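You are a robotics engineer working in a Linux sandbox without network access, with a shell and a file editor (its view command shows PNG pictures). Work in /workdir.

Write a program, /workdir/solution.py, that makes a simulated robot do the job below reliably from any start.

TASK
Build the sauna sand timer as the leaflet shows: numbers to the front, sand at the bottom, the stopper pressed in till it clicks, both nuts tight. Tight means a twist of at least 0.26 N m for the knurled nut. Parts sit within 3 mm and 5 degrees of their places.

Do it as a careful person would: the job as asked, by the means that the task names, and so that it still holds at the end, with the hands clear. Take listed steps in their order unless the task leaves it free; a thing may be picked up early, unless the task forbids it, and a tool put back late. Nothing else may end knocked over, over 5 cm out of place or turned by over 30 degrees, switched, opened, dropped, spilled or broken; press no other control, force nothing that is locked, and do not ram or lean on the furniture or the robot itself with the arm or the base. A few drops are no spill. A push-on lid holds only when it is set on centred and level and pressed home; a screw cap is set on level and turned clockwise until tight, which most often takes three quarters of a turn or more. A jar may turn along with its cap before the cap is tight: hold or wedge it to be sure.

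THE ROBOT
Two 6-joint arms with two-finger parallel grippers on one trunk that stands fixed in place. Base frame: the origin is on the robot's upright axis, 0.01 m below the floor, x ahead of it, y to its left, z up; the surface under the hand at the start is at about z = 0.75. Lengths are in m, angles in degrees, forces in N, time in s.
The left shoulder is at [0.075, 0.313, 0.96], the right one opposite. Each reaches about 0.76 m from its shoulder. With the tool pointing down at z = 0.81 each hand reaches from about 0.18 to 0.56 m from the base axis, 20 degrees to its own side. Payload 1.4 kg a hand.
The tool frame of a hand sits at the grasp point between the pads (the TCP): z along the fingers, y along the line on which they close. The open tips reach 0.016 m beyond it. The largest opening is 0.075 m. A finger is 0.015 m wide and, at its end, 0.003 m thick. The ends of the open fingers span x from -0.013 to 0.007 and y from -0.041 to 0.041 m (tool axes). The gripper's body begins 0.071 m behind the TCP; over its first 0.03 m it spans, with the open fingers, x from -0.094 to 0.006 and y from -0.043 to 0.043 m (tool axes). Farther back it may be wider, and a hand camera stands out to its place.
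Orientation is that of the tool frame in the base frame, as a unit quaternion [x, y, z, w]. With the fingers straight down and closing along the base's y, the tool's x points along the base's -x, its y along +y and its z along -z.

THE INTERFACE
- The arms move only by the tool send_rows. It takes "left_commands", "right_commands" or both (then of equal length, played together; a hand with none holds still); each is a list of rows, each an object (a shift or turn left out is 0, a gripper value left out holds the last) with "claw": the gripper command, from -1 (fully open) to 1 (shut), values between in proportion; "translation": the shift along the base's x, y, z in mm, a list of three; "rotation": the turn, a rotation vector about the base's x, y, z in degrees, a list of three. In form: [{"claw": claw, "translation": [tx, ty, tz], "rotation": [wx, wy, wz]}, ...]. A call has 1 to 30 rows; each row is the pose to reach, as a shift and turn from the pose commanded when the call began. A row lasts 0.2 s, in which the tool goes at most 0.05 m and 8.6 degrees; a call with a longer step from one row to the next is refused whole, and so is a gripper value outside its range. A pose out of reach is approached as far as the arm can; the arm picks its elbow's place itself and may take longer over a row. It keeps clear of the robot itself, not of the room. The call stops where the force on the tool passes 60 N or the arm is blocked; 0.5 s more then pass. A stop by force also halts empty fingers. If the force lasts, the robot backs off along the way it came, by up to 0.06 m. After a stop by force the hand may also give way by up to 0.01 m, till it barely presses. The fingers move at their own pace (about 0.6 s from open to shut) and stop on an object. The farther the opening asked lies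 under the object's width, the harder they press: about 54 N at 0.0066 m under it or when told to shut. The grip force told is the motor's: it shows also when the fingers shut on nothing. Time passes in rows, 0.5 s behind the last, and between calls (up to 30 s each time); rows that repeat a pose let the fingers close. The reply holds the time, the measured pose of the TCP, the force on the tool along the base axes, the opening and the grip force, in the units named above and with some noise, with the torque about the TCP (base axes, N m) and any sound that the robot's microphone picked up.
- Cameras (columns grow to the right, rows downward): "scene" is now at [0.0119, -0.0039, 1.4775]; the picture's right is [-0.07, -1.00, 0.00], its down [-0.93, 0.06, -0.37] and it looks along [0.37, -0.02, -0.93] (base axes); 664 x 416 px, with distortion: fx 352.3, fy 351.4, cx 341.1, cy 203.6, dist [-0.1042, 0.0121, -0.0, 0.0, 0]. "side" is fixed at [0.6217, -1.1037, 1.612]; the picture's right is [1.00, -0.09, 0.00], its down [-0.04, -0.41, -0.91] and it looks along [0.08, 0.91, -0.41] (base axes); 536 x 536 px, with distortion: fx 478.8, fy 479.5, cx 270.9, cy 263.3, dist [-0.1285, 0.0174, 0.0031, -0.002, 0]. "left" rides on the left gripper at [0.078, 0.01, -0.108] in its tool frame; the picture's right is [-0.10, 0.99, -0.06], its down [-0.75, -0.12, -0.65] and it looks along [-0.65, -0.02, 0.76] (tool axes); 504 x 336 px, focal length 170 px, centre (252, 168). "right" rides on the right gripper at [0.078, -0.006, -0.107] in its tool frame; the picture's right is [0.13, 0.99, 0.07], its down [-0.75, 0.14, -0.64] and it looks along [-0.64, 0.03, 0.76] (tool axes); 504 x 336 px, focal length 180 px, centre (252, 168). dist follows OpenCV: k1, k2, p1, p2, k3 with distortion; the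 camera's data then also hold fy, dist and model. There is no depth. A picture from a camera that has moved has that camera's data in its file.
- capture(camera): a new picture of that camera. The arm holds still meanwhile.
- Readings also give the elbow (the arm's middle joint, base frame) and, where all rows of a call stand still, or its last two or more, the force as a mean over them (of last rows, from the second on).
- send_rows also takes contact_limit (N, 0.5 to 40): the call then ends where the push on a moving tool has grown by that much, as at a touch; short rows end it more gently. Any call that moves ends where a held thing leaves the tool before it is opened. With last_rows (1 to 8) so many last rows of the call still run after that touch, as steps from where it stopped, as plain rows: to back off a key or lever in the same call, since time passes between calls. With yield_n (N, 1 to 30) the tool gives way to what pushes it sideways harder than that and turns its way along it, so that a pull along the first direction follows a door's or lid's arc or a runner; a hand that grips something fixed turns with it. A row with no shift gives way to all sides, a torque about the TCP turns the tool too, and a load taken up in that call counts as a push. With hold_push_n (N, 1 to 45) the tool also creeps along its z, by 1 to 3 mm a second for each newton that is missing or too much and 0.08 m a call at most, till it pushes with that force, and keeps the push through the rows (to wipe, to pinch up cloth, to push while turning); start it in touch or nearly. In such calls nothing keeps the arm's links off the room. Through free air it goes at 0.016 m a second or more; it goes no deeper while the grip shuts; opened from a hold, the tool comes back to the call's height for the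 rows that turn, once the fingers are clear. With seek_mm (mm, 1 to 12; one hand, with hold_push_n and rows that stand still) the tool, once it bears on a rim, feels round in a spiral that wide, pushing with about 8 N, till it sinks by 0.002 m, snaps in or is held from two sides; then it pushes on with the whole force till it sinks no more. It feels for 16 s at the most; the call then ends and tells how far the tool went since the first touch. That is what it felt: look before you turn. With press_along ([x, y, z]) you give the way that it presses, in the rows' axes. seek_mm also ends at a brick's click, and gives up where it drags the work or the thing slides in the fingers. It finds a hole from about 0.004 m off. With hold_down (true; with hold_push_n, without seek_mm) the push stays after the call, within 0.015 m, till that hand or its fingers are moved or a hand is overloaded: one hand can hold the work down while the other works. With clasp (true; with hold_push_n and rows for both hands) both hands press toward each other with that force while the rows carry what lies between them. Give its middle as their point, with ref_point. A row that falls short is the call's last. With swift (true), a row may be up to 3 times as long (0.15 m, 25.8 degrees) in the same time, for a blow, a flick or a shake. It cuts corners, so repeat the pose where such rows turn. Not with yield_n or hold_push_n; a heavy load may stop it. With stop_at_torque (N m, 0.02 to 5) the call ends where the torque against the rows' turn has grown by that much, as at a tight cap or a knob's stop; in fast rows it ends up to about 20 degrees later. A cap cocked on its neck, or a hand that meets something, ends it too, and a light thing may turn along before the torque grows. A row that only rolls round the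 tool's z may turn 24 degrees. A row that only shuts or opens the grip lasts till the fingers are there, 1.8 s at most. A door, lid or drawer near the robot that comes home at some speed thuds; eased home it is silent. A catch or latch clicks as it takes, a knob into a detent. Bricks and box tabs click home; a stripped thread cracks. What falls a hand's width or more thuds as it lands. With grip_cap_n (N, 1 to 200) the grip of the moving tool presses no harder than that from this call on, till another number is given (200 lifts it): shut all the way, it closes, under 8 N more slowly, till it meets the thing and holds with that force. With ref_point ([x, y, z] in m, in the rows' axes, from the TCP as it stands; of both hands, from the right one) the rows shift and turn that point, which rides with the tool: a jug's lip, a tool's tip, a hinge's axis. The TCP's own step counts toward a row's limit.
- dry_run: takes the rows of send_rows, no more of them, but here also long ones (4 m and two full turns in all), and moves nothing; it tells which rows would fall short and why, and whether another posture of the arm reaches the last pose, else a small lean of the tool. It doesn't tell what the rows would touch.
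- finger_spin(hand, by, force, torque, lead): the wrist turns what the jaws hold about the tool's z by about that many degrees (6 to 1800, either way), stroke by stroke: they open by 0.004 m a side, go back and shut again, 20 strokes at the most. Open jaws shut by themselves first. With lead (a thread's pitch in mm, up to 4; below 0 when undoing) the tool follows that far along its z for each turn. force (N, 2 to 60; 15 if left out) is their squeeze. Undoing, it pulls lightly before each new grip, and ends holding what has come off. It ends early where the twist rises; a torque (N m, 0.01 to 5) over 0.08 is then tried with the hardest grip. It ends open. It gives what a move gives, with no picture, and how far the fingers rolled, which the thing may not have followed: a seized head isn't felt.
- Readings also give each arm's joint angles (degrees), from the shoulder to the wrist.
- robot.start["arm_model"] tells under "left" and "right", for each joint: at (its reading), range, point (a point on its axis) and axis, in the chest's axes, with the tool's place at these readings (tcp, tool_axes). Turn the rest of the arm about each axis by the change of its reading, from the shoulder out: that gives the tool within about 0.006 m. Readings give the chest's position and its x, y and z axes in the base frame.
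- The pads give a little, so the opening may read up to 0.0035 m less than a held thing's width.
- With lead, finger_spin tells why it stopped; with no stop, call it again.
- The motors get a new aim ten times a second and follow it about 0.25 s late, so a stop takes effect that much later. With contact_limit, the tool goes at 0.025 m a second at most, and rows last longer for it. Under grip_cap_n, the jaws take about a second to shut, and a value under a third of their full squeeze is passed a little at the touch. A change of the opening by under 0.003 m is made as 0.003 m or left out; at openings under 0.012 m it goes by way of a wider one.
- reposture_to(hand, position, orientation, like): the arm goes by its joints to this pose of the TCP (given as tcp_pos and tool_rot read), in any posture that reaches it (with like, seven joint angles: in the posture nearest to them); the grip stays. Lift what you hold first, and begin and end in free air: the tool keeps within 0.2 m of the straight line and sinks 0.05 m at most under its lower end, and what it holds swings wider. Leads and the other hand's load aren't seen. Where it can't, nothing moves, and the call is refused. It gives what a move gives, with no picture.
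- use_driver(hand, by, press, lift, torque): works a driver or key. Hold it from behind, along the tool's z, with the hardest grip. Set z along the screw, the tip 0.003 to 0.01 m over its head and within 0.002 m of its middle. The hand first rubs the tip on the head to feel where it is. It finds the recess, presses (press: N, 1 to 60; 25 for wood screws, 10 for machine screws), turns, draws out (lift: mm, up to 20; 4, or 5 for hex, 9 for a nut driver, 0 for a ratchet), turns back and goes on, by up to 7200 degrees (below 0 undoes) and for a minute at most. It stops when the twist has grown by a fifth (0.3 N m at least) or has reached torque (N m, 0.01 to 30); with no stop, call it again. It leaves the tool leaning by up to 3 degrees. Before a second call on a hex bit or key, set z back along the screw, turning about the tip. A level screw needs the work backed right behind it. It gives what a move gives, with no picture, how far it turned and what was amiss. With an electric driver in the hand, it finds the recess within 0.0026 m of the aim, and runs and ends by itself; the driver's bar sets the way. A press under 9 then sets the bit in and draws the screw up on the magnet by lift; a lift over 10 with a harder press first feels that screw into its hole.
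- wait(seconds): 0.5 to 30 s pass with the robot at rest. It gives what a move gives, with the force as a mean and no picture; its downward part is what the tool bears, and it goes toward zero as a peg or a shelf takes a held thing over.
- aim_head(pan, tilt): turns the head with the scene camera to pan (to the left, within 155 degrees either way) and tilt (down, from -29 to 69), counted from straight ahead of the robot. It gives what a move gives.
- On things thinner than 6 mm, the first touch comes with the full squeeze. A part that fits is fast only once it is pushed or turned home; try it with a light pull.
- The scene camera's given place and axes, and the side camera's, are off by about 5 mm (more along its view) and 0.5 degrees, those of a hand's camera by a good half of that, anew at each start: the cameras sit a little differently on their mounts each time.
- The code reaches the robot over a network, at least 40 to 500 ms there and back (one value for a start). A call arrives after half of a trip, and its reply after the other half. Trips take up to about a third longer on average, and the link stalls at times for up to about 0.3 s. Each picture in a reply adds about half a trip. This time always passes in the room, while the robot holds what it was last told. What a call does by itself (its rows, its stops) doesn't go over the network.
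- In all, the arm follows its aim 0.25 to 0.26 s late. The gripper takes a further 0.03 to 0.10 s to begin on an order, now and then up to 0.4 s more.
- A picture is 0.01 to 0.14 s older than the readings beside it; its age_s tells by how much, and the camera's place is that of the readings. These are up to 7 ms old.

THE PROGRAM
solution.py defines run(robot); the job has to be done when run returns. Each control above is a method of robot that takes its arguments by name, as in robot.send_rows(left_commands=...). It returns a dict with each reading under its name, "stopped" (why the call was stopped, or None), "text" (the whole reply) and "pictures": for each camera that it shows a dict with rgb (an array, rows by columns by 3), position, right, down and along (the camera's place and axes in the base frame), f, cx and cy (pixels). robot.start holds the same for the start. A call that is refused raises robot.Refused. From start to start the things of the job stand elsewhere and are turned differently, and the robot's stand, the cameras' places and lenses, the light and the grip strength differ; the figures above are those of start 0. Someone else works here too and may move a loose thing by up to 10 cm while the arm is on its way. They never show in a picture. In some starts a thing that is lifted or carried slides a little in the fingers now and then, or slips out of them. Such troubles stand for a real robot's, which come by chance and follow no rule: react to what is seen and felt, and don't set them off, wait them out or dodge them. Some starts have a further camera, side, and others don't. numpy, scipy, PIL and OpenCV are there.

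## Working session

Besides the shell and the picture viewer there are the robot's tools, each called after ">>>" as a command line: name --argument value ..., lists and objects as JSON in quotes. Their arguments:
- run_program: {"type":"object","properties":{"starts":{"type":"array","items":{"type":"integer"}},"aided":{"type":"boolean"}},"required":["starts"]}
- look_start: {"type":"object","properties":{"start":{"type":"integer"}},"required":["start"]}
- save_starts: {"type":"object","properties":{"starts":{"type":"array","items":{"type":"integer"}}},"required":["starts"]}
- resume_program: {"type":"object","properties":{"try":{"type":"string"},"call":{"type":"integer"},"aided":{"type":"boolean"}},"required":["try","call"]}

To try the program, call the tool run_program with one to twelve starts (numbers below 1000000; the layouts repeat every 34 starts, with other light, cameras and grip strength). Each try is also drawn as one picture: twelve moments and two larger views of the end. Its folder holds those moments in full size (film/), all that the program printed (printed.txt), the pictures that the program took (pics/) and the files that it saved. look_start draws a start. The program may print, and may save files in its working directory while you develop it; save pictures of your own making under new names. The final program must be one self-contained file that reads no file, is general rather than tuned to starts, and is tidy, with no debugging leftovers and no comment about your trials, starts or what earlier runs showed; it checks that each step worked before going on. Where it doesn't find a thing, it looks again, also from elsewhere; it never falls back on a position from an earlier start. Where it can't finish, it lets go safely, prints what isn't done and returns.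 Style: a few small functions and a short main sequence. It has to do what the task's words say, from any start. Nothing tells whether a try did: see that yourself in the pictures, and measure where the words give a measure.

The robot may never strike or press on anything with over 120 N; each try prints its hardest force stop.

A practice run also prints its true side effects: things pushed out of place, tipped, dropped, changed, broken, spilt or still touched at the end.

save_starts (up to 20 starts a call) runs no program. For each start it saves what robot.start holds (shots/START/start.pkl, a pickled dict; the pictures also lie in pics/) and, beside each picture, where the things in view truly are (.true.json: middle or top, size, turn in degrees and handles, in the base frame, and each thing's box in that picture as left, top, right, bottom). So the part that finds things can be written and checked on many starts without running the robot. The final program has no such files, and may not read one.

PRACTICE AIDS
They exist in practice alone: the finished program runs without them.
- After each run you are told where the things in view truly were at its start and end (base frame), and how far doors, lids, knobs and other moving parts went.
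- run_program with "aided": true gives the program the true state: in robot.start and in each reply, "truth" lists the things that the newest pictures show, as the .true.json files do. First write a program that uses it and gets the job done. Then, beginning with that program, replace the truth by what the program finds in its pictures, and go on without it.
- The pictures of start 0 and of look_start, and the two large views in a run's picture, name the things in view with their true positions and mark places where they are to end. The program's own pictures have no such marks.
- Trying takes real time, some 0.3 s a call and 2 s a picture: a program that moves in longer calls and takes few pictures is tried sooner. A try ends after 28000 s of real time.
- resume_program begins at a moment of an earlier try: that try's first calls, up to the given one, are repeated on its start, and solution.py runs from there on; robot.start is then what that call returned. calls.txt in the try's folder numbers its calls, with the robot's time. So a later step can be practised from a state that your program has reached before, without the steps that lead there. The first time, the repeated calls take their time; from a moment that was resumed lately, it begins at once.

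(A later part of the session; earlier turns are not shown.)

View /workdir/pics/b.png

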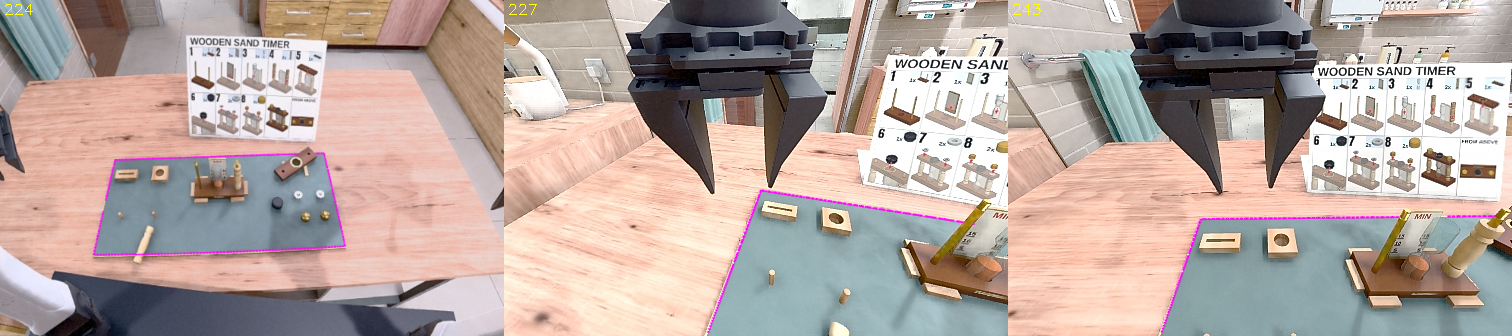

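```bash
cd /workdir; wc -l src/*.py; cat src/00_head.py src/10_arm.py
```

```text
  105 src/00_head.py
   50 src/10_arm.py
  112 src/20_shape.py
   96 src/30_kit.py
   87 src/40_picture.py
  296 src/50_model.py
  188 src/55_find.py
  123 src/60_room.py
  167 src/65_rig.py
   55 src/70_survey.py
  243 src/75_plan.py
  314 src/80_steps.py
  114 src/85_finish.py
   74 src/87_scale.py
   60 src/90_run.py
 2084 total
"""Builds the sauna sand timer: scale, glass, spindles, crossbar, stopper, washers, nuts.

The arms' readings are some degrees off, so the program keeps a model of the kit and of
these errors, and fits it to the edges in every picture. Each part is looked at before it
is taken, in the hand above its place, and again after it is let go.
"""
import contextlib
import copy
import itertools
import re
from collections import namedtuple
from functools import cached_property
from operator import itemgetter

import cv2
import numpy as np
from scipy.spatial import ConvexHull, KDTree
from scipy.spatial.transform import Rotation

MM = 1e-3
DEG = np.pi / 180
UP = np.array([0.0, 0.0, 1.0])
HANDS = ("left", "right")
SIDE = {"left": 1, "right": -1}
OTHER = {"left": "right", "right": "left"}
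score_of = itemgetter(0)


class Trouble(Exception):
    """A step did not work out."""


# ---------------------------------------------------------------- poses

def unit(v):
    return v / np.maximum(np.linalg.norm(v, axis=-1, keepdims=True), 1e-12)


def pose(at=(0, 0, 0), axes=None):
    T = np.eye(4)
    T[:3, 3] = at
    if axes is not None:
        T[:3, :3] = axes
    return T


def turn(axis, angle):
    """The pose that turns about the x (0), y (1) or z (2) axis."""
    T = np.eye(4)
    i, j = (axis + 1) % 3, (axis + 2) % 3
    T[i, i] = T[j, j] = np.cos(angle)
    T[j, i] = np.sin(angle)
    T[i, j] = -T[j, i]
    return T


def inverse(T):
    return pose(-T[:3, :3].T @ T[:3, 3], T[:3, :3].T)


def carry(T, points):
    return np.asarray(points) @ T[:3, :3].T + T[:3, 3]


def lifted(T, height):
    return pose(UP * height) @ T


def from_step(step):
    return pose(step[:3], Rotation.from_rotvec(step[3:]).as_matrix())


def to_step(T):
    return np.append(T[:3, 3], Rotation.from_matrix(T[:3, :3]).as_rotvec())


def turn_between(A, B):
    """The rotation vector, in the outer frame, that takes A's axes to B's."""
    return Rotation.from_matrix(B[:3, :3] @ A[:3, :3].T).as_rotvec()


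def between(A, B, share):
    axes = Rotation.from_rotvec(turn_between(A, B) * share).as_matrix() @ A[:3, :3]
    return pose(A[:3, 3] + share * (B[:3, 3] - A[:3, 3]), axes)


def eased(count):
    """Shares of a way that begins and ends slowly."""
    return (1 - np.cos(np.linspace(0, np.pi, count + 1)[1:])) / 2


def swung(T, point, angle):
    """The pose turned clockwise about the upright through a point."""
    return pose(point) @ turn(2, -angle) @ pose(-point) @ T


def heading(T):
    return np.arctan2(T[1, 0], T[0, 0])


def tool_pose(at, yaw, pitch):
    """A tool that points along the yaw and `pitch` below level, its fingers side by side."""
    return pose(at) @ turn(2, yaw) @ turn(1, np.pi / 2 + pitch)


# ---------------------------------------------------------------- the arms' geometry

JOINT_LOW = np.array([-148, -88, 2, -88, 2, -118]) * DEG
JOINT_HIGH = np.array([173, 118, 175, 88, 178, 118]) * DEG
SHOULDER_OUT, UPPER_ARM, FOREARM, ELBOW_RISE, WRIST = 0.02, 0.264, 0.245, 0.06, 0.074
WRIST_TO_TCP = np.array([0.044, 0.0, 0.1663])
FULL_OPENING = 0.075


def arm_root(hand):
    return np.array([0.06, 0.3 * SIDE[hand], 0.96])


def arm_frames(hand, q):
    """The tool's pose, and each joint's point and axis."""
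    s = SIDE[hand]
    links = ((arm_root(hand), 2, -s, 0), ((SHOULDER_OUT, 0, 0), 1, 1, 0),
             ((0, 0, UPPER_ARM), 1, 1, np.pi / 2), ((FOREARM, 0, ELBOW_RISE), 1, 1, 0),
             ((WRIST, 0, 0), 2, s, np.pi / 2), ((0, 0, 0), 0, -s, 0))
    T, points, axes = np.eye(4), [], []
    for angle, (offset, axis, sign, zero) in zip(q, links):
        T = T @ pose(offset) @ turn(axis, sign * (angle - zero))
        points.append(T[:3, 3])
        axes.append(sign * T[:3, axis])
    return T @ turn(1, np.pi / 2) @ pose(WRIST_TO_TCP), np.array(points), np.array(axes)


def corner_angle(a, b, opposite):
    return np.arccos(max(-1, min(1, (a * a + b * b - opposite * opposite) / (2 * a * b))))


def joint_angles(hand, T):
    """The joint angles for a tool pose, and how much of the arm's length is left over."""
    s, z = SIDE[hand], T[:3, 2]
    wrist = carry(T, -WRIST_TO_TCP) - arm_root(hand)
    swing = np.arctan2(wrist[1], wrist[0])
    ahead, beside = turn(2, swing)[:3, :2].T
    pitch = np.arctan2(-z[2], z @ ahead)
    lean = np.arcsin(np.clip(z @ beside, -1, 1))
    out = wrist @ ahead - SHOULDER_OUT - WRIST * np.cos(pitch)
    rise = wrist[2] + WRIST * np.sin(pitch)
    a, b, d = UPPER_ARM, np.hypot(FOREARM, ELBOW_RISE), np.hypot(out, rise)
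    shoulder = np.arctan2(out, rise) - corner_angle(a, d, b)
    elbow = np.pi - corner_angle(a, b, d) + np.arctan2(ELBOW_RISE, FOREARM)
    y = (turn(2, swing) @ turn(1, pitch) @ turn(2, lean))[:3, :3].T @ T[:3, 1]
    q = [-s * swing, shoulder, elbow, pitch - shoulder - elbow + np.pi / 2,
         np.pi / 2 + s * lean, -s * np.arctan2(y[2], y[1])]
    return np.array(q), a + b - d
```

```bash
cd /workdir; cat src/55_find.py src/60_room.py
```

```text
# ---------------------------------------------------------------- finding things in pictures

# Red over green, blue over green and brightness, as logarithms and against the mat: mean and spread.
COLOURS = {
    "scale": ((0.28, -0.3, 0.1), (0.16, 0.33, 0.6)),
    "glass": ((0.62, -0.3, -0.2), (0.18, 0.3, 0.5)),
    "spindle": ((0.35, -0.5, 0.1), (0.12, 0.3, 0.5)),
    "crossbar": ((0.45, -0.27, -0.3), (0.15, 0.2, 0.5)),
    "stopper": ((0.13, 0.02, -0.95), (0.1, 0.12, 0.45)),
    "washer": ((0.11, 0.0, 0.5), (0.07, 0.1, 0.45)),
    "nut": ((0.3, -0.85, 0.0), (0.12, 0.3, 0.5)),
}
# How well the outline of a part matches at the least where it really is.
CLEAR = {"scale": 0.4, "glass": 0.22, "spindle": 0.4, "crossbar": 0.45, "stopper": 0.55, "washer": 0.45,
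         "nut": 0.45, "base": 0.45}


def kind(name):
    return name.split()[0]


def grid(half_x, half_y, step):
    x, y = (np.arange(-(half // step), half // step + 1) * step for half in (half_x, half_y))
    return np.stack(np.meshgrid(x, y, [0.0]), -1).reshape(-1, 3)


def shown(model, picture, name, points):
    """The pixels of those points, given in a thing's frame, that the picture shows."""
    camera, points = model.camera_frame(picture)[0], carry(model.where(name), points)
    seen = carry(inverse(camera), points)
    uv = picture.project(seen)
    return uv[picture.shows(uv) & (seen[:, 2] > 0) & ~model.hidden(camera[:3, 3], points)]


def edge_lengths(model, pictures, name):
    """How much of a thing's outline the pictures bear out, and how much of it should show."""
    found = expected = 0
    for o in model.outlines(pictures, [name]):
        shares = 1 / np.exp(-0.5 * ((o.uv[:, None] - o.uv) ** 2).sum(2) / 1.5 ** 2).sum(1)
        found, expected = found + shares @ o.picture.match(o.uv, o.normals), expected + shares.sum()
    return found, expected


def sighting(model, pictures, name):
    """How well a thing's edges show where it is thought to be; NaN if it is out of sight."""
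    found, expected = edge_lengths(model, pictures, name)
    return found / expected if expected > 4 else np.nan


def is_seen(model, pictures, name):
    return sighting(model, pictures, name) > CLEAR[kind(name)]


def is_gone(model, pictures, name):
    return sighting(model, pictures, name) < 0.6 * CLEAR[kind(name)]


def find_mat(model, picture):
    """A camera's first fit, which may start far off: by the mat's colour, then by its edges."""
    rough, step = model.copy(), 0
    for blurs in ((14, 8, 4, 2), (6, 4, 2, 1.5), (4, 3, 2, 1.5)):
        step = step + rough.search([picture], ["mat"], Picture.mat_edge, blurs)
        rough.shift(model.values, step)
        rough.spread = rough.spread / 5
    names = [name for name in KIT if name in model.values]
    model.fit([picture], names, step=step + rough.search([picture], names))


def align(model, picture, unsure=()):
    """Fits the model to all that the picture shows, but for things that are no longer there."""
    names = [name for name in KIT if name in model.values and name not in unsure]
    names += [name for name, (hand, _) in FINGERS.items() if hand == picture.camera]
    step, trial = model.search([picture], names), model.copy()
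    trial.shift(model.values, step)
    there = [o.name for o in trial.outlines([picture], names) if picture.match(o.uv, o.normals, 1.0).mean() > 0.15]
    if there:
        model.fit([picture], there, step=step)
    mat = shown(model, picture, "board", grid(0.32, 0.135, 0.015))
    if len(mat) > 50:
        model.mat_tint[picture.camera] = np.median(sample(picture.tint, mat), 0)


def refit(model, pictures, name, doubts):
    """A copy of the model with a thing that may have shifted by so much fitted anew."""
    trial = model.copy()
    trial.unsettle(name, doubts)
    trial.fit(pictures, [name], step=trial.search(pictures, [name]))
    return trial


def likeness(model, picture, name):
    """Per pixel, from 0 to 1, how like the part's colour it is, where no other thing accounts for that."""
    mean, spread = np.array(COLOURS[kind(name)], np.float32)
    like = np.exp(-0.5 * (((picture.tint - model.mat_tint[picture.camera] - mean) / spread) ** 2).sum(2))
    unexplained, camera = np.ones_like(like), inverse(model.camera_frame(picture)[0])
    for other in set(KIT) & set(model.values) - {name, "board"}:
        T = camera @ model.where(other)
        for corners, _ in KIT[other].solids:
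            seen = carry(T, corners * model.size)
            if seen[:, 2].min() > 0.03:
                cv2.fillConvexPoly(unexplained, cv2.convexHull(picture.project(seen).round().astype(np.int32)), 0.3)
    return like * unexplained


def resting_doubt(name):
    """How far a part that stands on the board may be from a first guess."""
    return doubt(*{"scale": (3, 1, 2, 5), "glass": (3, 1, 0.5, 0), "crossbar": (3, 2, 3, 5),
                   "washer": (3, 0.5, 0.5, 0)}.get(kind(name), (3, 0.1, 0.1, 0)))


def resting_poses(name):
    """The ways in which a part can rest on the mat: upright, lying, and upside down."""
    shape, yaws = KIT[name], [turn(2, a * DEG) for a in range(-88, 272, 8)]
    upright = yaws[:23] if name in ("scale", "crossbar") else [np.eye(4)]
    lying = [yaw @ pose((0, -shape.middle[2], shape.points[:, 1].max())) @ turn(0, -np.pi / 2) for yaw in yaws]
    upside_down = [T @ pose(2 * shape.middle) @ turn(0, np.pi) for T in upright]
    return {"washer": [upright], "spindle": [upright, lying[:23]], "scale": [upright, lying[:23]],
            "glass": [upright, lying]}.get(kind(name), [upright, lying, upside_down])


def suitability(model, picture, like, name, T, shifts=np.zeros((1, 3)), blur=0.7):
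    """How well a part's colour, and its outline, suit the picture at a pose on the board with each of these shifts."""
    board = inverse(model.camera_frame(picture)[0]) @ model.where("board")
    T, moves, filling = board @ T, (shifts @ board[:3, :3].T)[:, None], KIT[name].filling
    filling = filling[np.random.default_rng(0).permutation(len(filling))[:20]]
    uv = picture.project(carry(T, filling * model.size) + moves)
    colours, edges = (sample(like, uv) * picture.shows(uv)).mean(1), np.zeros(len(shifts))
    kept = np.flatnonzero(colours > 0.2)
    outline = model.outline(picture, name, T, most=60) if len(kept) else None
    if outline and len(outline.uv) > 8:
        uv = picture.project(carry(T, outline.points * model.size) + moves[kept])
        edges[kept] = (picture.match(uv, outline.normals, blur) * picture.shows(uv)).mean(1)
    return colours / 2, edges


def candidates(model, picture, like, name, rests, near, within):
    """The poses on the board near a point that suit the part's colour and outline, the best first."""
    board = inverse(model.camera_frame(picture)[0]) @ model.where("board")
    tiles, shifts, found = grid(within + 0.016, within + 0.016, 0.032), grid(0.0165, 0.0165, 0.002), []
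    for tile in tiles[np.linalg.norm(tiles, axis=1) < within + 0.022] + near:
        for rest in rests:
            uv = picture.project(carry(board, tile + shifts[::3] + carry(rest, KIT[name].filling.mean(0))))
            if (sample(like, uv) * picture.shows(uv) > 0.3).sum() > 3:
                scores = sum(suitability(model, picture, like, name, pose(tile) @ rest, shifts))
                found.append((scores.max(), pose(tile + shifts[scores.argmax()]) @ rest))
    return [T for _, T in sorted(found, key=score_of, reverse=True)]


def is_free(model, name):
    """Whether the part stands clear of all the other things."""
    points = carry(model.where(name), KIT[name].filling * model.size)
    return all(np.mean(KIT[other].gaps(carry(inverse(model.where(other)), points) / model.size) < 0) < 0.3
               for other in set(KIT) & set(model.values) - {name})


def locate(model, pictures, name, near, within):
    """Looks for a part within some distance of a point of the board, and says if it was found.

    Several views can also tell that it has fallen over, or rests on something.
    """
    likes, anyhow, guesses = [likeness(model, picture, name) for picture in pictures], len(pictures) > 1, []

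    def suits(T):
        return np.mean([suitability(model, *view, name, T, blur=1.5) for view in zip(pictures, likes)], (0, 2))

    for (picture, like), rests in itertools.product(zip(pictures, likes), resting_poses(name)[:3 if anyhow else 1]):
        eye = (inverse(model.where("board")) @ model.camera_frame(picture)[0])[:3, 3]
        for T in candidates(model, picture, like, name, rests, near, within)[:6]:
            ray = eye - carry(T, KIT[name].middle)
            raised = (pose(ray / ray[2] * height * MM) @ T for height in range(0, 21 if anyhow else 1, 4))
            guesses.append(max(((suits(T).sum(), T) for T in raised), key=score_of))
    trials = []
    for _, T in sorted(guesses, key=score_of, reverse=True)[:8]:
        trial = model.copy()
        trial.put(name, T, np.zeros(6), "board")
        if anyhow:
            trial = refit(trial, pictures, name, doubt(3, 3, 6, 6))
        else:
            trial.unsettle(name, resting_doubt(name))
            trial.fit(pictures, [name], (1.4, 1.0, 0.7))
        say('  trial', name, sighting(trial, pictures, name), suits(trial.values[name]), is_free(trial, name), carry(trial.values[name], KIT[name].middle) / MM, trial.values[name][:3, 2])
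        if is_seen(trial, pictures, name) and is_free(trial, name):
            trials.append((sighting(trial, pictures, name) + suits(trial.values[name])[0], trial))
    if trials:
        model.adopt(max(trials, key=score_of)[1])
    return bool(trials)


# ---------------------------------------------------------------- reach and room

ARM_RADIUS = 0.05
HANDS_APART = 0.03
OFF_CHEST = 0.35
SAG = 0.006
PLAYS = (0.016, 0.008, 0.024)


def ease(model, hand, T):
    """From 0 at the edge of the arm's reach to 1 well inside it; below 0 out of reach."""
    joints, spare = model.joints_for(hand, T)
    slack = np.minimum(joints - JOINT_LOW, JOINT_HIGH - joints) - np.array([4, 4, 4, 4, 15, 4]) * DEG
    return min(1.0, (spare - 0.006) / 0.04, slack.min() / (12 * DEG))


def hand_pieces(opening):
    return [(PALM, np.eye(4)), (CAMERA, np.eye(4))] + [(FINGER[s], pose((0, s * opening / 2, 0))) for s in (1, -1)]


def bones(model, hand, T):
    """Points along the middle of the forearm and wrist."""
    elbow, forearm_end, wrist = arm_frames(hand, model.joints_for(hand, T)[0])[1][2:5]
    return np.vstack([np.linspace(elbow, forearm_end, 9), np.linspace(forearm_end, wrist, 4)])


def route(model, hand, T, height, back=0.0):
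    """A way through the joints to a pose, that rises to a height, draws back and eases round its corners."""
    def drawn_back(at, distance):
        return pose(distance * unit((arm_root(hand) - carry(at, -WRIST_TO_TCP)) * (1, 1, 0))) @ at

    def joints(at):
        lacking = max(0.0, 0.006 - model.joints_for(hand, at)[1])
        return model.joints_for(hand, drawn_back(at, 1.5 * lacking))[0].clip(JOINT_LOW + 3 * DEG, JOINT_HIGH - 3 * DEG)

    def raised(at):
        rise = max(0, height - at[2, 3])
        return pose((np.clip(OFF_CHEST - at[0, 3], 0, rise / 2), 0, rise)) @ at

    start, path = model.where(hand), []
    up, over = raised(start), raised(T)
    stops = [start, up, drawn_back(up, back), drawn_back(over, back), over, T]
    for leg, (A, B) in enumerate(zip(stops, stops[1:])):
        a, b = joints(A), joints(B)
        length = max(np.linalg.norm((B - A)[:3, 3]) / 0.03, np.abs(b - a).max() / (7 * DEG))
        shares = eased(int(length + 2 * min(1, length) + 0.99))
        path += [a + share * (b - a) if leg == 2 else joints(between(A, B, share)) for share in shares]
    return path or [joints(T)]


class Room:
    """All that a hand could run into, as points."""

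    def __init__(self, model, hand, ignore=()):
        self.model, self.hand, self.floor = model, hand, model.where("board")[2, 3] - 1 * MM
        names = [n for n in KIT if n in model.values and n not in ignore and model.parents[n] != hand]
        clouds = [carry(model.where(n), KIT[n].cloud * model.size) for n in names]
        self.points = np.vstack([*clouds, carry(model.where("board"), LEAFLET.cloud), CHEST.cloud])
        self.padding, self.tree = np.zeros(len(self.points)), KDTree(self.points)
        if OTHER[hand] not in ignore:
            self.add_hand(model.where(OTHER[hand]), model.opening[OTHER[hand]])

    def add_hand(self, T, opening):
        skin = bones(self.model, OTHER[self.hand], T)[:, None] + np.vstack([np.eye(3), -np.eye(3)]) * ARM_RADIUS
        self.points = np.vstack([self.points, *skin, *(carry(T @ at, s.cloud) for s, at in hand_pieces(opening))])
        self.padding = np.append(self.padding, np.full(len(self.points) - len(self.padding), HANDS_APART))
        self.tree = KDTree(self.points)

    def gap(self, T, opening, load=None):
        """The room round the hand at this pose, up to 30 mm. A load is a part's name and its pose in the hand."""
        points = carry(inverse(T), self.points)
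        distances, nearest = self.tree.query(bones(self.model, self.hand, T), distance_upper_bound=0.12)
        gap = min(0.03, (distances - self.padding.take(nearest, mode="clip")).min() - ARM_RADIUS)
        for shape, at in hand_pieces(opening):
            spare = 0.0 if shape in FINGER.values() else 0.006
            local = points - at[:3, 3]
            near = beyond(shape.bounds, local) - self.padding < gap + spare
            gap = min(gap, carry(T @ at, shape.corners)[:, 2].min() - self.floor - spare,
                      (shape.gaps(local[near]) - self.padding[near]).min(initial=1) - spare)
        if load:
            local = carry(inverse(load[1]), points) / self.model.size
            gap = min(gap, beyond(KIT[load[0]].bounds, local).min(),
                      carry(T @ load[1], KIT[load[0]].cloud)[:, 2].min() - self.floor)
        return gap

    def best_opening(self, T, width):
        """The most room that fingers can have which are open round some width, and their opening for it."""
        best = (-1.0, width)
        for opening in np.minimum(np.add(PLAYS, width), FULL_OPENING):
            best = max(best, (self.gap(T, opening), opening))
            if not -0.01 < best[0] < 0.007:
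                break
        return best

    def way_to(self, T, load=None):
        """The shortest way to a pose that keeps well clear of everything, or else clearest; None if there is none."""
        model, hand = self.model, self.hand

        def gap(at):
            return self.gap(lifted(at, -SAG), model.opening[hand], load)

        def crowding(path, limit):
            total = 0.0
            for joints in np.linspace([model.joints[hand]] + path[:-1], path, 3, endpoint=False).reshape(-1, 6)[::-1]:
                at = model.hand_at(hand, joints)
                free = gap(at)
                wanted = min(0.022, *(least + 0.3 * np.linalg.norm(at[:3, 3] - end) for end, least in ends))
                total += max(0.0, wanted - free)
                if total >= limit or free < min(0.006, *(least for _, least in ends)):
                    return np.inf
            return total

        if self.gap(T, model.opening[hand], load) < -0.003:
            return None
        ends, best = [(end[:3, 3], gap(end) - 0.003) for end in (model.where(hand), T)], (np.inf, None)
        for back, height in itertools.product((0, 0.08), self.floor + np.arange(0.05, 0.4, 0.04)):
            path = route(model, hand, T, height, back)
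            best = min(best, (crowding(path, best[0]), path), key=score_of)
            if best[0] < 0.003:
                break
        return best[1]
```

```bash
cd /workdir; cat src/65_rig.py src/70_survey.py
```

```text
# ---------------------------------------------------------------- moving and looking

EMPTY = 0.0015
STIFFNESS = np.array([80, 78, 80, 14, 10, 10])
FRICTION = np.array([0.22, 0.7, 0.62, 0.7, 0.45, 0.4]) * DEG
SWERVE = np.array([-0.7, -0.3, 0, 0, -1.5, -1.5]) * DEG
# Row by row: the share of a hop's height and of its swerve that is left.
HOP = ((1, 1), (1, 1), (1, 0.55), (0.95, 0.22), (0.7, 0.05), (0.47, 0), (0.3, 0), (0.16, 0), (0.06, 0), (0, 0), (0, 0))
HOP_HEIGHT = 0.012
PARKED = {hand: tool_pose((0.3, 0.53 * SIDE[hand], 1.0), 30 * SIDE[hand] * DEG, 70 * DEG) for hand in HANDS}


def line(A, B, step):
    """Poses from A to B, without A, a step or four degrees apart."""
    length = max(np.linalg.norm((B - A)[:3, 3]) / step, np.linalg.norm(turn_between(A, B)) / (4 * DEG))
    return [between(A, B, share) for share in np.linspace(0, 1, int(length) + 2)[1:]]


class Rig:
    """The robot together with the model. All poses are true ones, not the readings."""

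    def __init__(self, robot):
        self.robot, self.model, self.told = robot, Model(), {}
        self.parked, self.trim = set(), dict.fromkeys(HANDS, 0)
        self.grasp = self.taken_from = None
        self.holds_firmly = self.heard_click = self.after_mishap = False
        self.take_in(robot.start)
        self.aim = dict(self.told)

    def take_in(self, reply):
        self.reply = reply
        self.heard_click |= bool(re.search("heard:.*(snap|click)", reply["text"]))
        for hand in HANDS:
            axes = Rotation.from_quat(reply[hand + "_tool_rot"]).as_matrix()
            self.told[hand] = pose(reply[hand + "_tcp_pos"], axes)
            self.model.read(hand, self.told[hand], reply[hand + "_gripper_width"])

    def force(self, hand):
        return np.array(self.reply[hand + "_ft_force"])

    def twist(self, hand, name):
        """The torque with which a part resists being turned clockwise."""
        lever = (self.model.where(hand) - self.model.where(name))[:3, 3]
        return self.reply[hand + "_ft_torque"][2] + np.cross(lever, self.force(hand))[2]

    def leaning(self, hand, joints, tip):
        """How far each joint has to be told to go on for a point of the hand to press straight down with 1 N."""
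        T, points, axes = arm_frames(hand, joints + self.model.joint_errors(hand))
        return -np.cross(axes, (T @ tip)[:3, 3] - points) @ self.model.root_error(hand)[2, :3] / STIFFNESS

    def load(self, hand):
        """The part in a hand and its pose there, if any."""
        return next(((n, self.model.values[n]) for n in KIT if self.model.parents.get(n) == hand), None)

    def picture(self, camera):
        picture = Picture(camera, self.robot.capture(camera=camera)["pictures"][camera])
        if camera in HANDS and camera + " lens" not in self.model.values:
            self.model.put(camera + " lens", inverse(self.told[camera]) @ picture.told_pose,
                           doubt(2.5, 3.5, 0.35, 0.35), camera)
        return picture

    def look(self, *cameras, unsure=()):
        self.take_in(self.robot.wait(seconds=0.5))
        pictures = [self.picture(camera) for camera in cameras]
        for picture in pictures:
            align(self.model, picture, unsure)
        return pictures

    def send(self, hand, aims, claw=None, **options):
        """Sends poses as rows, with more rows between those that lie too far apart."""
        poses = []
        for A, B in zip([self.aim[hand]] + aims, aims):
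            count = int(max(np.linalg.norm((B - A)[:3, 3]) / 0.048, np.linalg.norm(turn_between(A, B)) / (8.2 * DEG)))
            poses += [between(A, B, share) for share in np.linspace(0, 1, count + 2)[1:]]
        poses = [pose(T[:3, 3].round(4), T[:3, :3]) for T in poses]
        for first in range(0, len(poses), 20):
            chunk, start = poses[first:first + 20], self.aim[hand]
            rows = [{"translation": ((T - start)[:3, 3] / MM).tolist(),
                     "rotation": (turn_between(start, T) / DEG).tolist(),
                     **({} if claw is None else {"claw": claw})} for T in chunk]
            try:
                self.take_in(self.robot.send_rows(**{hand + "_commands": rows}, **options))
            except self.robot.Refused as refusal:
                raise Trouble(f"a move was refused: {refusal}") from refusal
            self.aim[hand] = chunk[-1]
            if self.reply["stopped"] or "out of reach" in self.reply["text"]:
                self.aim[hand] = self.told[hand]
                raise Trouble(self.reply["stopped"] or f"the {hand} hand fell short")

    def drive(self, hand, path, **options):
        self.parked.discard(hand)
        self.send(hand, [arm_frames(hand, joints)[0] for joints in path], **options)

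    def follow(self, hand, poses, **options):
        path, spares = zip(*(self.model.joints_for(hand, T) for T in poses))
        if min(spares) < 0.002 or np.any((path < JOINT_LOW + 1.5 * DEG) | (path > JOINT_HIGH - 1.5 * DEG)):
            raise Trouble(f"the {hand} hand can't reach there")
        self.drive(hand, path, **options)

    def guide(self, hand, poses, push, **options):
        """Leads the hand through poses in spite of its friction, while it presses straight down by some newtons."""
        path = np.array([self.model.joints_for(hand, T)[0] for T in poses])
        path += FRICTION * np.tanh(np.diff(path, axis=0, prepend=path[:1]) / (0.2 * DEG))
        self.follow(hand, [self.model.hand_at(hand, q + push * self.leaning(hand, q, PINCH)) for q in path], **options)

    def command(self, hand):
        """Where the hand would be if it had no friction and touched nothing."""
        return self.model.hand_at(hand, joint_angles(hand, self.aim[hand])[0])

    def lag(self, hand):
        return (self.model.where(hand) - self.command(hand))[2, 3]

    def slide(self, hand, T, step=0.01):
        self.follow(hand, line(self.command(hand), T, step))

    def nudge(self, hand, shift):
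        start, shares = self.command(hand), np.linspace(0, 1, 2 + int(np.sqrt(np.linalg.norm(shift) / (0.7 * MM))))
        self.follow(hand, [pose(shift * np.sin(share * np.pi / 2)) @ start for share in shares[1:]])

    def hop(self, hand, T):
        """Comes down on a pose with each joint from a set side, so that friction stops it by a known amount short."""
        model = self.model
        model.backlash[hand] = np.sign(SWERVE) * BACKLASH
        low, high = (model.joints_for(hand, lifted(T, height))[0] for height in (0, HOP_HEIGHT))
        friction = np.sign(high - low + SWERVE) * FRICTION
        end = low - friction + self.trim[hand]
        path = [end + height * (high - low) + swerve * (SWERVE + 2.3 * friction) for height, swerve in HOP]
        if model.where(hand)[2, 3] < T[2, 3] + HOP_HEIGHT / 2:
            path.insert(0, model.joints[hand] + (high - low) / 2 + friction)
        self.follow(hand, [model.hand_at(hand, joints) for joints in path])
        model.backlash[hand] = np.sign(SWERVE) * BACKLASH

    def settle(self, hand, tip, goal, within):
        """Brings a frame that rides with the hand to a pose in free air, and learns how far off the joints stop."""
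        model, T = self.model, goal @ inverse(tip)
        for leeway in np.linspace(1, 2.2, 7):
            self.hop(hand, T)
            gain = 0.6 if np.any(self.trim[hand]) else 0.9
            self.trim[hand] = self.trim[hand] + gain * (model.joints_for(hand, T)[0] - model.joints[hand])
            miss = (model.where(hand) @ tip - goal)[:3, 3]
            say('   settle', miss / MM, turn_between(T, model.where(hand)) / DEG, self.trim[hand] / DEG)
            if np.all(np.abs(miss) < within * leeway):
                return
            if np.abs(self.trim[hand]).max() > 3 * DEG:
                break
        raise Trouble(f"the {hand} hand is held back")

    def travel(self, hand, T):
        path = Room(self.model, hand).way_to(T, self.load(hand))
        if not path:
            raise Trouble(f"the {hand} hand has no clear way")
        self.trim[hand] = 0
        self.drive(hand, path)

    def park(self, hand):
        if hand not in self.parked:
            self.travel(hand, PARKED[hand])
            self.parked.add(hand)

    def open(self, hand, opening):
        if abs(opening - self.model.opening[hand]) > 3 * MM:
            self.send(hand, [self.aim[hand]], claw=max(-1.0, 1 - 2 * opening / FULL_OPENING))

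    def shut(self, hand, squeeze):
        self.send(hand, [self.aim[hand]], claw=1.0, grip_cap_n=squeeze)


# ---------------------------------------------------------------- the first look round

# Where on the board the kit keeps each part (mm), and how far from there to look first.
HOMES = {
    "glass": ((*GLASS_HOLDER, 2), 10), "scale": ((*SCALE_HOLDER, 1), 45), "crossbar": ((245, 97, 8), 45),
    "washer 1": ((*WASHER_PEGS[0], 8), 10), "washer 2": ((*WASHER_PEGS[1], 8), 10),
    "spindle 1": ((*SPINDLE_PEGS[1], 0), 45), "spindle 2": ((*SPINDLE_PEGS[0], 0), 45),
    "stopper": ((140, -40, 0), 80), "nut 1": ((260, -85, 0), 110), "nut 2": ((260, -85, 0), 110),
}


def find_board(rig):
    """Finds the board and the base with the head camera, and leaves the head turned to them."""
    for pan, tilt in ((5, 55), (25, 50), (-20, 50), (5, 40)):
        rig.take_in(rig.robot.aim_head(pan=pan, tilt=tilt))
        model, picture = rig.model.copy(), rig.picture("scene")
        ahead = turn(2, pan * DEG) @ pose((0.47, 0, 0.752)) @ turn(2, -np.pi / 2)
        model.put("board", ahead, doubt(80, 8, 0, 10))
        model.put("base", pose(np.array((*JIG, 0)) * MM * model.size), doubt(1.5, 0, 0, 0.5), "board")
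        find_mat(model, picture)
        if is_seen(model, [picture], "base"):
            align(model, picture)
            rig.model.adopt(model)
            return picture
    raise Trouble("the kit is nowhere to be seen")


def calibrate(rig, hand):
    """Learns how a hand and its camera really sit, from a few views of the board."""
    model = rig.model
    for index, (x, y, z, yaw, pitch) in enumerate(((200, -60, 230, 25, 70), (130, -30, 190, 55, 50),
                                                   (240, 0, 180, -5, 60))):
        view = tool_pose(np.array((-x * SIDE[hand], y, z)) * MM, (90 - yaw * SIDE[hand]) * DEG, pitch * DEG)
        rig.travel(hand, model.where("board") @ view)
        picture = rig.picture(hand)
        if index == 0:
            fingers = [name for name in FINGERS if name.startswith(hand)]
            model.fit([picture], fingers, step=model.search([picture], fingers))
            find_mat(model, picture)
        align(model, picture)


def survey(rig):
    for hand in HANDS:
        rig.drive(hand, route(rig.model, hand, PARKED[hand], PARKED[hand][2, 3]))
        rig.parked.add(hand)
    picture = find_board(rig)
    for name, (home, within) in HOMES.items():
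        near = np.array(home) * MM * rig.model.size
        if not locate(rig.model, [picture], name, near, within * MM):
            rig.model.put(name, pose(near), doubt(2, 0.5, 0.5, 2), "board")
    for hand in ("right", "left"):
        calibrate(rig, hand)
```

```bash
cd /workdir; cat src/75_plan.py
```

```text
# ---------------------------------------------------------------- choosing grips and views

# place: the part's foot in the base's frame (mm); rim: the height at which it meets its hole or rod;
# slack: how far above its place it is let go; squeeze: N.
Part = namedtuple("Part", "place rim slack squeeze")
PARTS = {
    "scale": Part((*SLOT, 8), BASE_TOP, 0, 35),
    "glass": Part((*SEAT, 8), BASE_TOP, 0, 20),
    "spindle 1": Part((*RODS[1], 20), ROD_TOP, 1, 25),
    "spindle 2": Part((*RODS[0], 20), ROD_TOP, 1, 25),
    "crossbar": Part((*SEAT, 120), ROD_TOP, 0.5, 40),
    "stopper": Part((*SEAT, 127), 134, 2, 25),
    "washer 1": Part((*RODS[0], 134), ROD_TOP, 5.5, 20),
    "washer 2": Part((*RODS[1], 134), ROD_TOP, 5.5, 20),
    "nut 1": Part((*RODS[0], 138.3), ROD_TOP, 8, 25),
    "nut 2": Part((*RODS[1], 138.3), ROD_TOP, 8, 25),
}

# How a part can be pinched: where (mm ahead, aside and up, as the hand comes), its width there,
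# and how the hand may be pitched, and is turned and canted (degrees). The middle pitch is the best.
Hold = namedtuple("Hold", "point width pitches yaw cant", defaults=(0, 0))
ANY, STEEP = range(10, 91, 8), range(42, 91, 6)
HOLDS = {
    "scale": [Hold((0, 0, 97), 50, ANY, yaw) for yaw in (90, 270)]
             + [Hold((-8, 0, 90), 5, ANY, yaw) for yaw in (0, 180)]
             + [Hold((-7.5, 0, 75), 50, ANY, yaw) for yaw in (90, 270)],
    "glass": [Hold((0, 0, z), 26, ANY) for z in (100, 108, 88)],
    "spindle": [Hold((0, 0, z), 21, ANY) for z in (84, 50)],
    "crossbar": [Hold((x, 0, 11.3), 44, STEEP) for x in (0, -25, 25)]
                + [Hold((x, -1.2 * side, 10.8), 46, STEEP, 0, 18 * side) for x in (0, -50) for side in (1, -1)]
                + [Hold((-2, -17.8 * side, 8.3), 16, (82, 90, 98), 0, 38 * side) for side in (1, -1)],
    "stopper": [Hold((0, 0, 18.5), 34, STEEP)],
    "washer": [Hold((0, 0, z), 24, STEEP) for z in (7, 10)],
    "nut": [Hold((0, 0, 12), 26, STEEP)],
}
FIRST_TURN = 45 * DEG
NUT_OPENING = 0.046
STAND_OFF = 0.025

# A hand's pose in the part's frame, how well it does (from 0 to 1), and whether it bears a push.
Grip = namedtuple("Grip", "score hand width pose firm")


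def place_of(model, name, height=0.0):
    return model.where("base") @ pose(np.array(PARTS[name].place) * MM * model.size + height * UP)


def rim_height(model, name):
    """How far above its place the part meets its hole or rod."""
    return (PARTS[name].rim - PARTS[name].place[2]) * MM * model.size


def way_in(model, name):
    """Where the part is let go, and where it is held for a first look before it goes in."""
    offset = (0, -0.015, 0.03) if PARTS[name].rim == BASE_TOP else (0, 0, 0.02)
    return [place_of(model, name, PARTS[name].slack * MM) @ turn(2, -FIRST_TURN * (kind(name) == "nut")),
            place_of(model, name, rim_height(model, name)) @ pose(offset)]


def way_down(at):
    return [at, lifted(at, 0.05)]


def spins_of(name):
    """The turns about its foot that leave a part as good as before."""
    return [turn(2, yaw * DEG) for yaw in range(0, 360, {"scale": 360, "crossbar": 180}.get(name, 15))]


def easiest(room, grips, way, width):
    """The score of the grip that best reaches both ends of a way, and that grip."""
    model, hand, (low, high) = room.model, room.hand, way

    def comfort(grip):
        first = ease(model, hand, low @ grip)
        if first < 0:
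            return first
        lean = abs(model.joints_for(hand, low @ grip)[0][4] - np.pi / 2)
        return min(first, ease(model, hand, high @ grip)) * (1 - 0.1 * lean)

    best = (0.0, None)
    for bound, grip in sorted(((comfort(grip), grip) for grip in grips), key=score_of, reverse=True):
        if bound <= best[0]:
            break
        if room.gap(low @ grip, width + 0.006) > 0.3 * MM:
            gap = min(room.best_opening(lifted(low, height) @ grip, width)[0] for height in (0.007, 0.02))
            best = max(best, (bound * min(1, gap / 0.007), grip), key=score_of)
    return best


def grips_at(model, name, way):
    """For either hand and each hold, the best grip on the part if it stood at the low end of a way."""
    model, grips = model.copy(), []
    model.put(name, way[0], np.zeros(6))
    for room in (Room(model, hand, ignore=HANDS) for hand in HANDS):
        for order, hold in enumerate(HOLDS[kind(name)]):
            point, width = np.array(hold.point) * MM * model.size, hold.width * MM * model.size
            for pitch in hold.pitches:
                T = turn(2, hold.yaw * DEG) @ pose(point) @ turn(0, hold.cant * DEG) @ turn(1, (90 + pitch) * DEG)
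                score, T = easiest(room, [spin @ T @ inverse(PINCH) for spin in spins_of(name)], way, width)
                liking = 1 - 0.03 * order - 0.3 * abs(pitch - np.mean(hold.pitches)) / np.ptp(hold.pitches)
                grips.append(Grip(score * liking, room.hand, width, T, abs(hold.cant) < 30))
    return grips


def placing_grips(model, name):
    return [grip._replace(score=grip.score * grip.firm) for grip in grips_at(model, name, way_in(model, name))]


def best_of_both(taking, leaving):
    """The grip that does best both for taking a part and for leaving it."""
    scores = np.minimum([grip.score for grip in taking], [grip.score for grip in leaving])
    return taking[scores.argmax()]._replace(score=scores.max())


def resting_spots(model, name):
    """Free spots where the part can be left for a while. The scale topples unless it leans on a spindle."""
    if name == "scale":
        posts = [post for post in ("spindle 1", "spindle 2") if model.where(post)[2, 2] > 0.99]
        spots = [(post, model.where(post) @ turn(2, yaw * DEG) @ pose((0, 0.027 * side * model.size, 0.3 * MM))
                  @ turn(0, 6 * side * DEG)) for post in posts for yaw in range(0, 360, 30) for side in (1, -1)]
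    else:
        spots = [(None, model.where("board") @ pose((x, y, 0)) @ turn(2, yaw * DEG))
                 for x, y in zip(np.linspace(-0.15, 0.15, 7), itertools.cycle((-0.06, -0.09)))
                 for yaw in range(0, 360 // len(spins_of(name)), 30)]
    rooms = {post: Room(model, "left", ignore=(*HANDS, name, post)) for post in dict(spots)}
    return [at for post, at in spots if rooms[post].tree.query(carry(at, KIT[name].cloud))[0].min() > 0.008]


def stopovers(model, name):
    """For each resting spot: how well the part gets on from there, its pose and its grips there."""
    spots = [(at, grips_at(model, name, way_down(at))) for at in resting_spots(model, name)]
    last = placing_grips(model, name)
    onward = [(best_of_both(grips, last).score, at, grips) for at, grips in spots]
    return [(max(score, *(0.3 * min(s, best_of_both(grips, g).score) for s, _, g in onward)), at, grips)
            for score, at, grips in onward]


def choose_grip(model, name):
    """A grip that takes the part to its place, or else to a spot where it can be gripped anew."""
    first = grips_at(model, name, way_down(model.where(name)))
    options = [best_of_both(first, placing_grips(model, name))]
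    if options[0].score < 0.25:
        for onward, _, grips in stopovers(model, name):
            grip = best_of_both(first, grips)
            options.append(grip._replace(score=0.35 * min(grip.score, onward)))
    grip = max(options, key=score_of)
    if grip.score <= 0:
        raise Trouble(f"no hand can take the {name} to its place")
    say('grip', name, grip.hand, grip.score, options[0].score, grip.width / MM, np.arcsin(-grip.pose[2, 2]) / DEG)
    return grip


def best_spin(model, name, way):
    """How well the held part can be left at the low end of a way, and how it is best turned for that."""
    hand, held = model.parents[name], model.values[name]
    score, grip = easiest(Room(model, hand, ignore=HANDS), [spin @ inverse(held) for spin in spins_of(name)],
                          [lifted(way[0], 0.002), way[1]], model.opening[hand])
    return score, grip @ held if score else None


def choose_stopover(model, name, last_resort):
    options = [(0.0, last_resort)]
    for onward, at, _ in stopovers(model, name):
        score, spin = best_spin(model, name, way_down(at))
        if score:
            options.append((min(score, onward) + 0.05 * (score + onward), at @ spin))
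    return max(options, key=score_of)[1]


def steepest_pose(model, point):
    """The hand whose shut fingers can point down on a point most steeply, and its pose."""
    rooms, spot = [Room(model, hand, ignore=HANDS) for hand in HANDS], pose(point)
    for pitch in range(74, 10, -4):
        poses = [tool_pose((0, 0, 0), yaw * DEG, pitch * DEG) @ inverse(FINGERTIP) for yaw in range(-90, 91, 5)]
        score, T, hand = max(((*easiest(room, poses, [lifted(spot, 0.004), lifted(spot, 0.02)], 0), room.hand)
                              for room in rooms), key=score_of)
        if score > 0.5:
            return hand, spot @ T
    raise Trouble("no hand reaches there")


def prodding_pose(model, way):
    """A hand, and the pose from the scale's place in which its shut fingers touch the back (1) or the front (-1)."""
    place, options = place_of(model, "scale"), []
    for hand, side in SIDE.items():
        room = Room(model, hand, ignore=(*HANDS, "scale"))
        for height, yaw, pitch in itertools.product((55, 75, 90), range(18, 103, 6), (0, 15, 30, 45)):
            T = tool_pose(np.array((-19 * side, 0, height)) * MM * model.size, (90 - yaw * side) * DEG, pitch * DEG)
            T = T @ turn(2, -side * np.pi / 2 if way > 0 else 0) @ pose((0, 0, -0.014))
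            x, y, z = carry(T, np.vstack([finger.cloud for finger in FINGER.values()])).T / model.size
            T = pose((0, way * (2.5 * MM - min(way * y[(np.abs(x) < 0.026) & (z < 0.106)])) * model.size, 0)) @ T
            touch, ready = place @ T, place @ pose((0, way * STAND_OFF, 0)) @ T
            score = min(ease(model, hand, touch), ease(model, hand, ready))
            if score > 0:
                options.append((min(score, 0.2 + room.gap(touch, 0) / 0.008, room.gap(ready, 0) / 0.015), hand, T))
    score, hand, T = max(options, key=score_of, default=(0, None, None))
    if score <= 0:
        raise Trouble("no finger reaches the scale")
    say('prod', score, hand, T[:3, 2], T[:3, 3] / MM)
    return hand, T


def view_pose(model, hand, targets, along, works=()):
    """A pose from which the hand's camera sees the targets along a line, clear of the other hand's work."""
    room, model, worker = Room(model, hand), model.copy(), OTHER[hand]
    for T in works:
        room.add_hand(T, model.opening[worker] + max(PLAYS))
        model.joints[worker] = model.joints_for(worker, T)[0]
    focus, lens, views = np.mean(targets, 0), model.values[hand + " lens"][:3, 3], []
    for yaw, slope, distance, aside, above in itertools.product(
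            np.arange(-100, 101, 15) * DEG, (12 * DEG, 32 * DEG), (0.14, 0.17, 0.21, 0.27, 0.35),
            (-33 * DEG, 0, 33 * DEG), (5 * DEG, 22 * DEG)):
        eye = focus - distance * tool_pose(focus, yaw, slope)[:3, 2]
        T = tool_pose(eye, yaw + aside, slope + 40 * DEG - above) @ pose(-lens)
        views.append((abs(unit(along[:2]) @ (np.cos(yaw), np.sin(yaw))) / distance, eye, T))
    best = (0.0, None)
    for bound, eye, T in sorted(views, key=score_of, reverse=True):
        if bound <= best[0]:
            break
        if ease(model, hand, T) > 0.2 and room.gap(T, model.opening[hand]) > 0.025:
            model.joints[hand] = model.joints_for(hand, T)[0]
            score = bound * np.mean(~model.hidden(eye, targets, ignore=KIT)) ** 2
            if score > best[0] and room.way_to(T):
                best = (score, T)
    return best


def longest_stroke(model, name):
    """The hand that can turn a nut farthest in one go, and its poses from the nut's foot, clockwise."""
    place, strokes = pose(place_of(model, name)[:3, 3]), []
    for hand, pitch in itertools.product(HANDS, range(82, 10, -8)):
        room = Room(model, hand, ignore=(*HANDS, name))
        poses = [tool_pose(UP * 0.0115, yaw * DEG, pitch * DEG) @ inverse(PINCH) for yaw in range(180, -181, -8)]
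        for free, run in itertools.groupby(poses, key=lambda T: ease(model, hand, lifted(place, 0.02) @ T) > 0.3
                                           and room.gap(place @ T, NUT_OPENING) > 0.003):
            run = list(run)
            strokes.append((free * (len(run) - 1) * np.sqrt(pitch), hand, run))
    score, hand, stroke = max(strokes, key=score_of)
    if not score:
        raise Trouble(f"no hand can turn {name}")
    return hand, stroke
```

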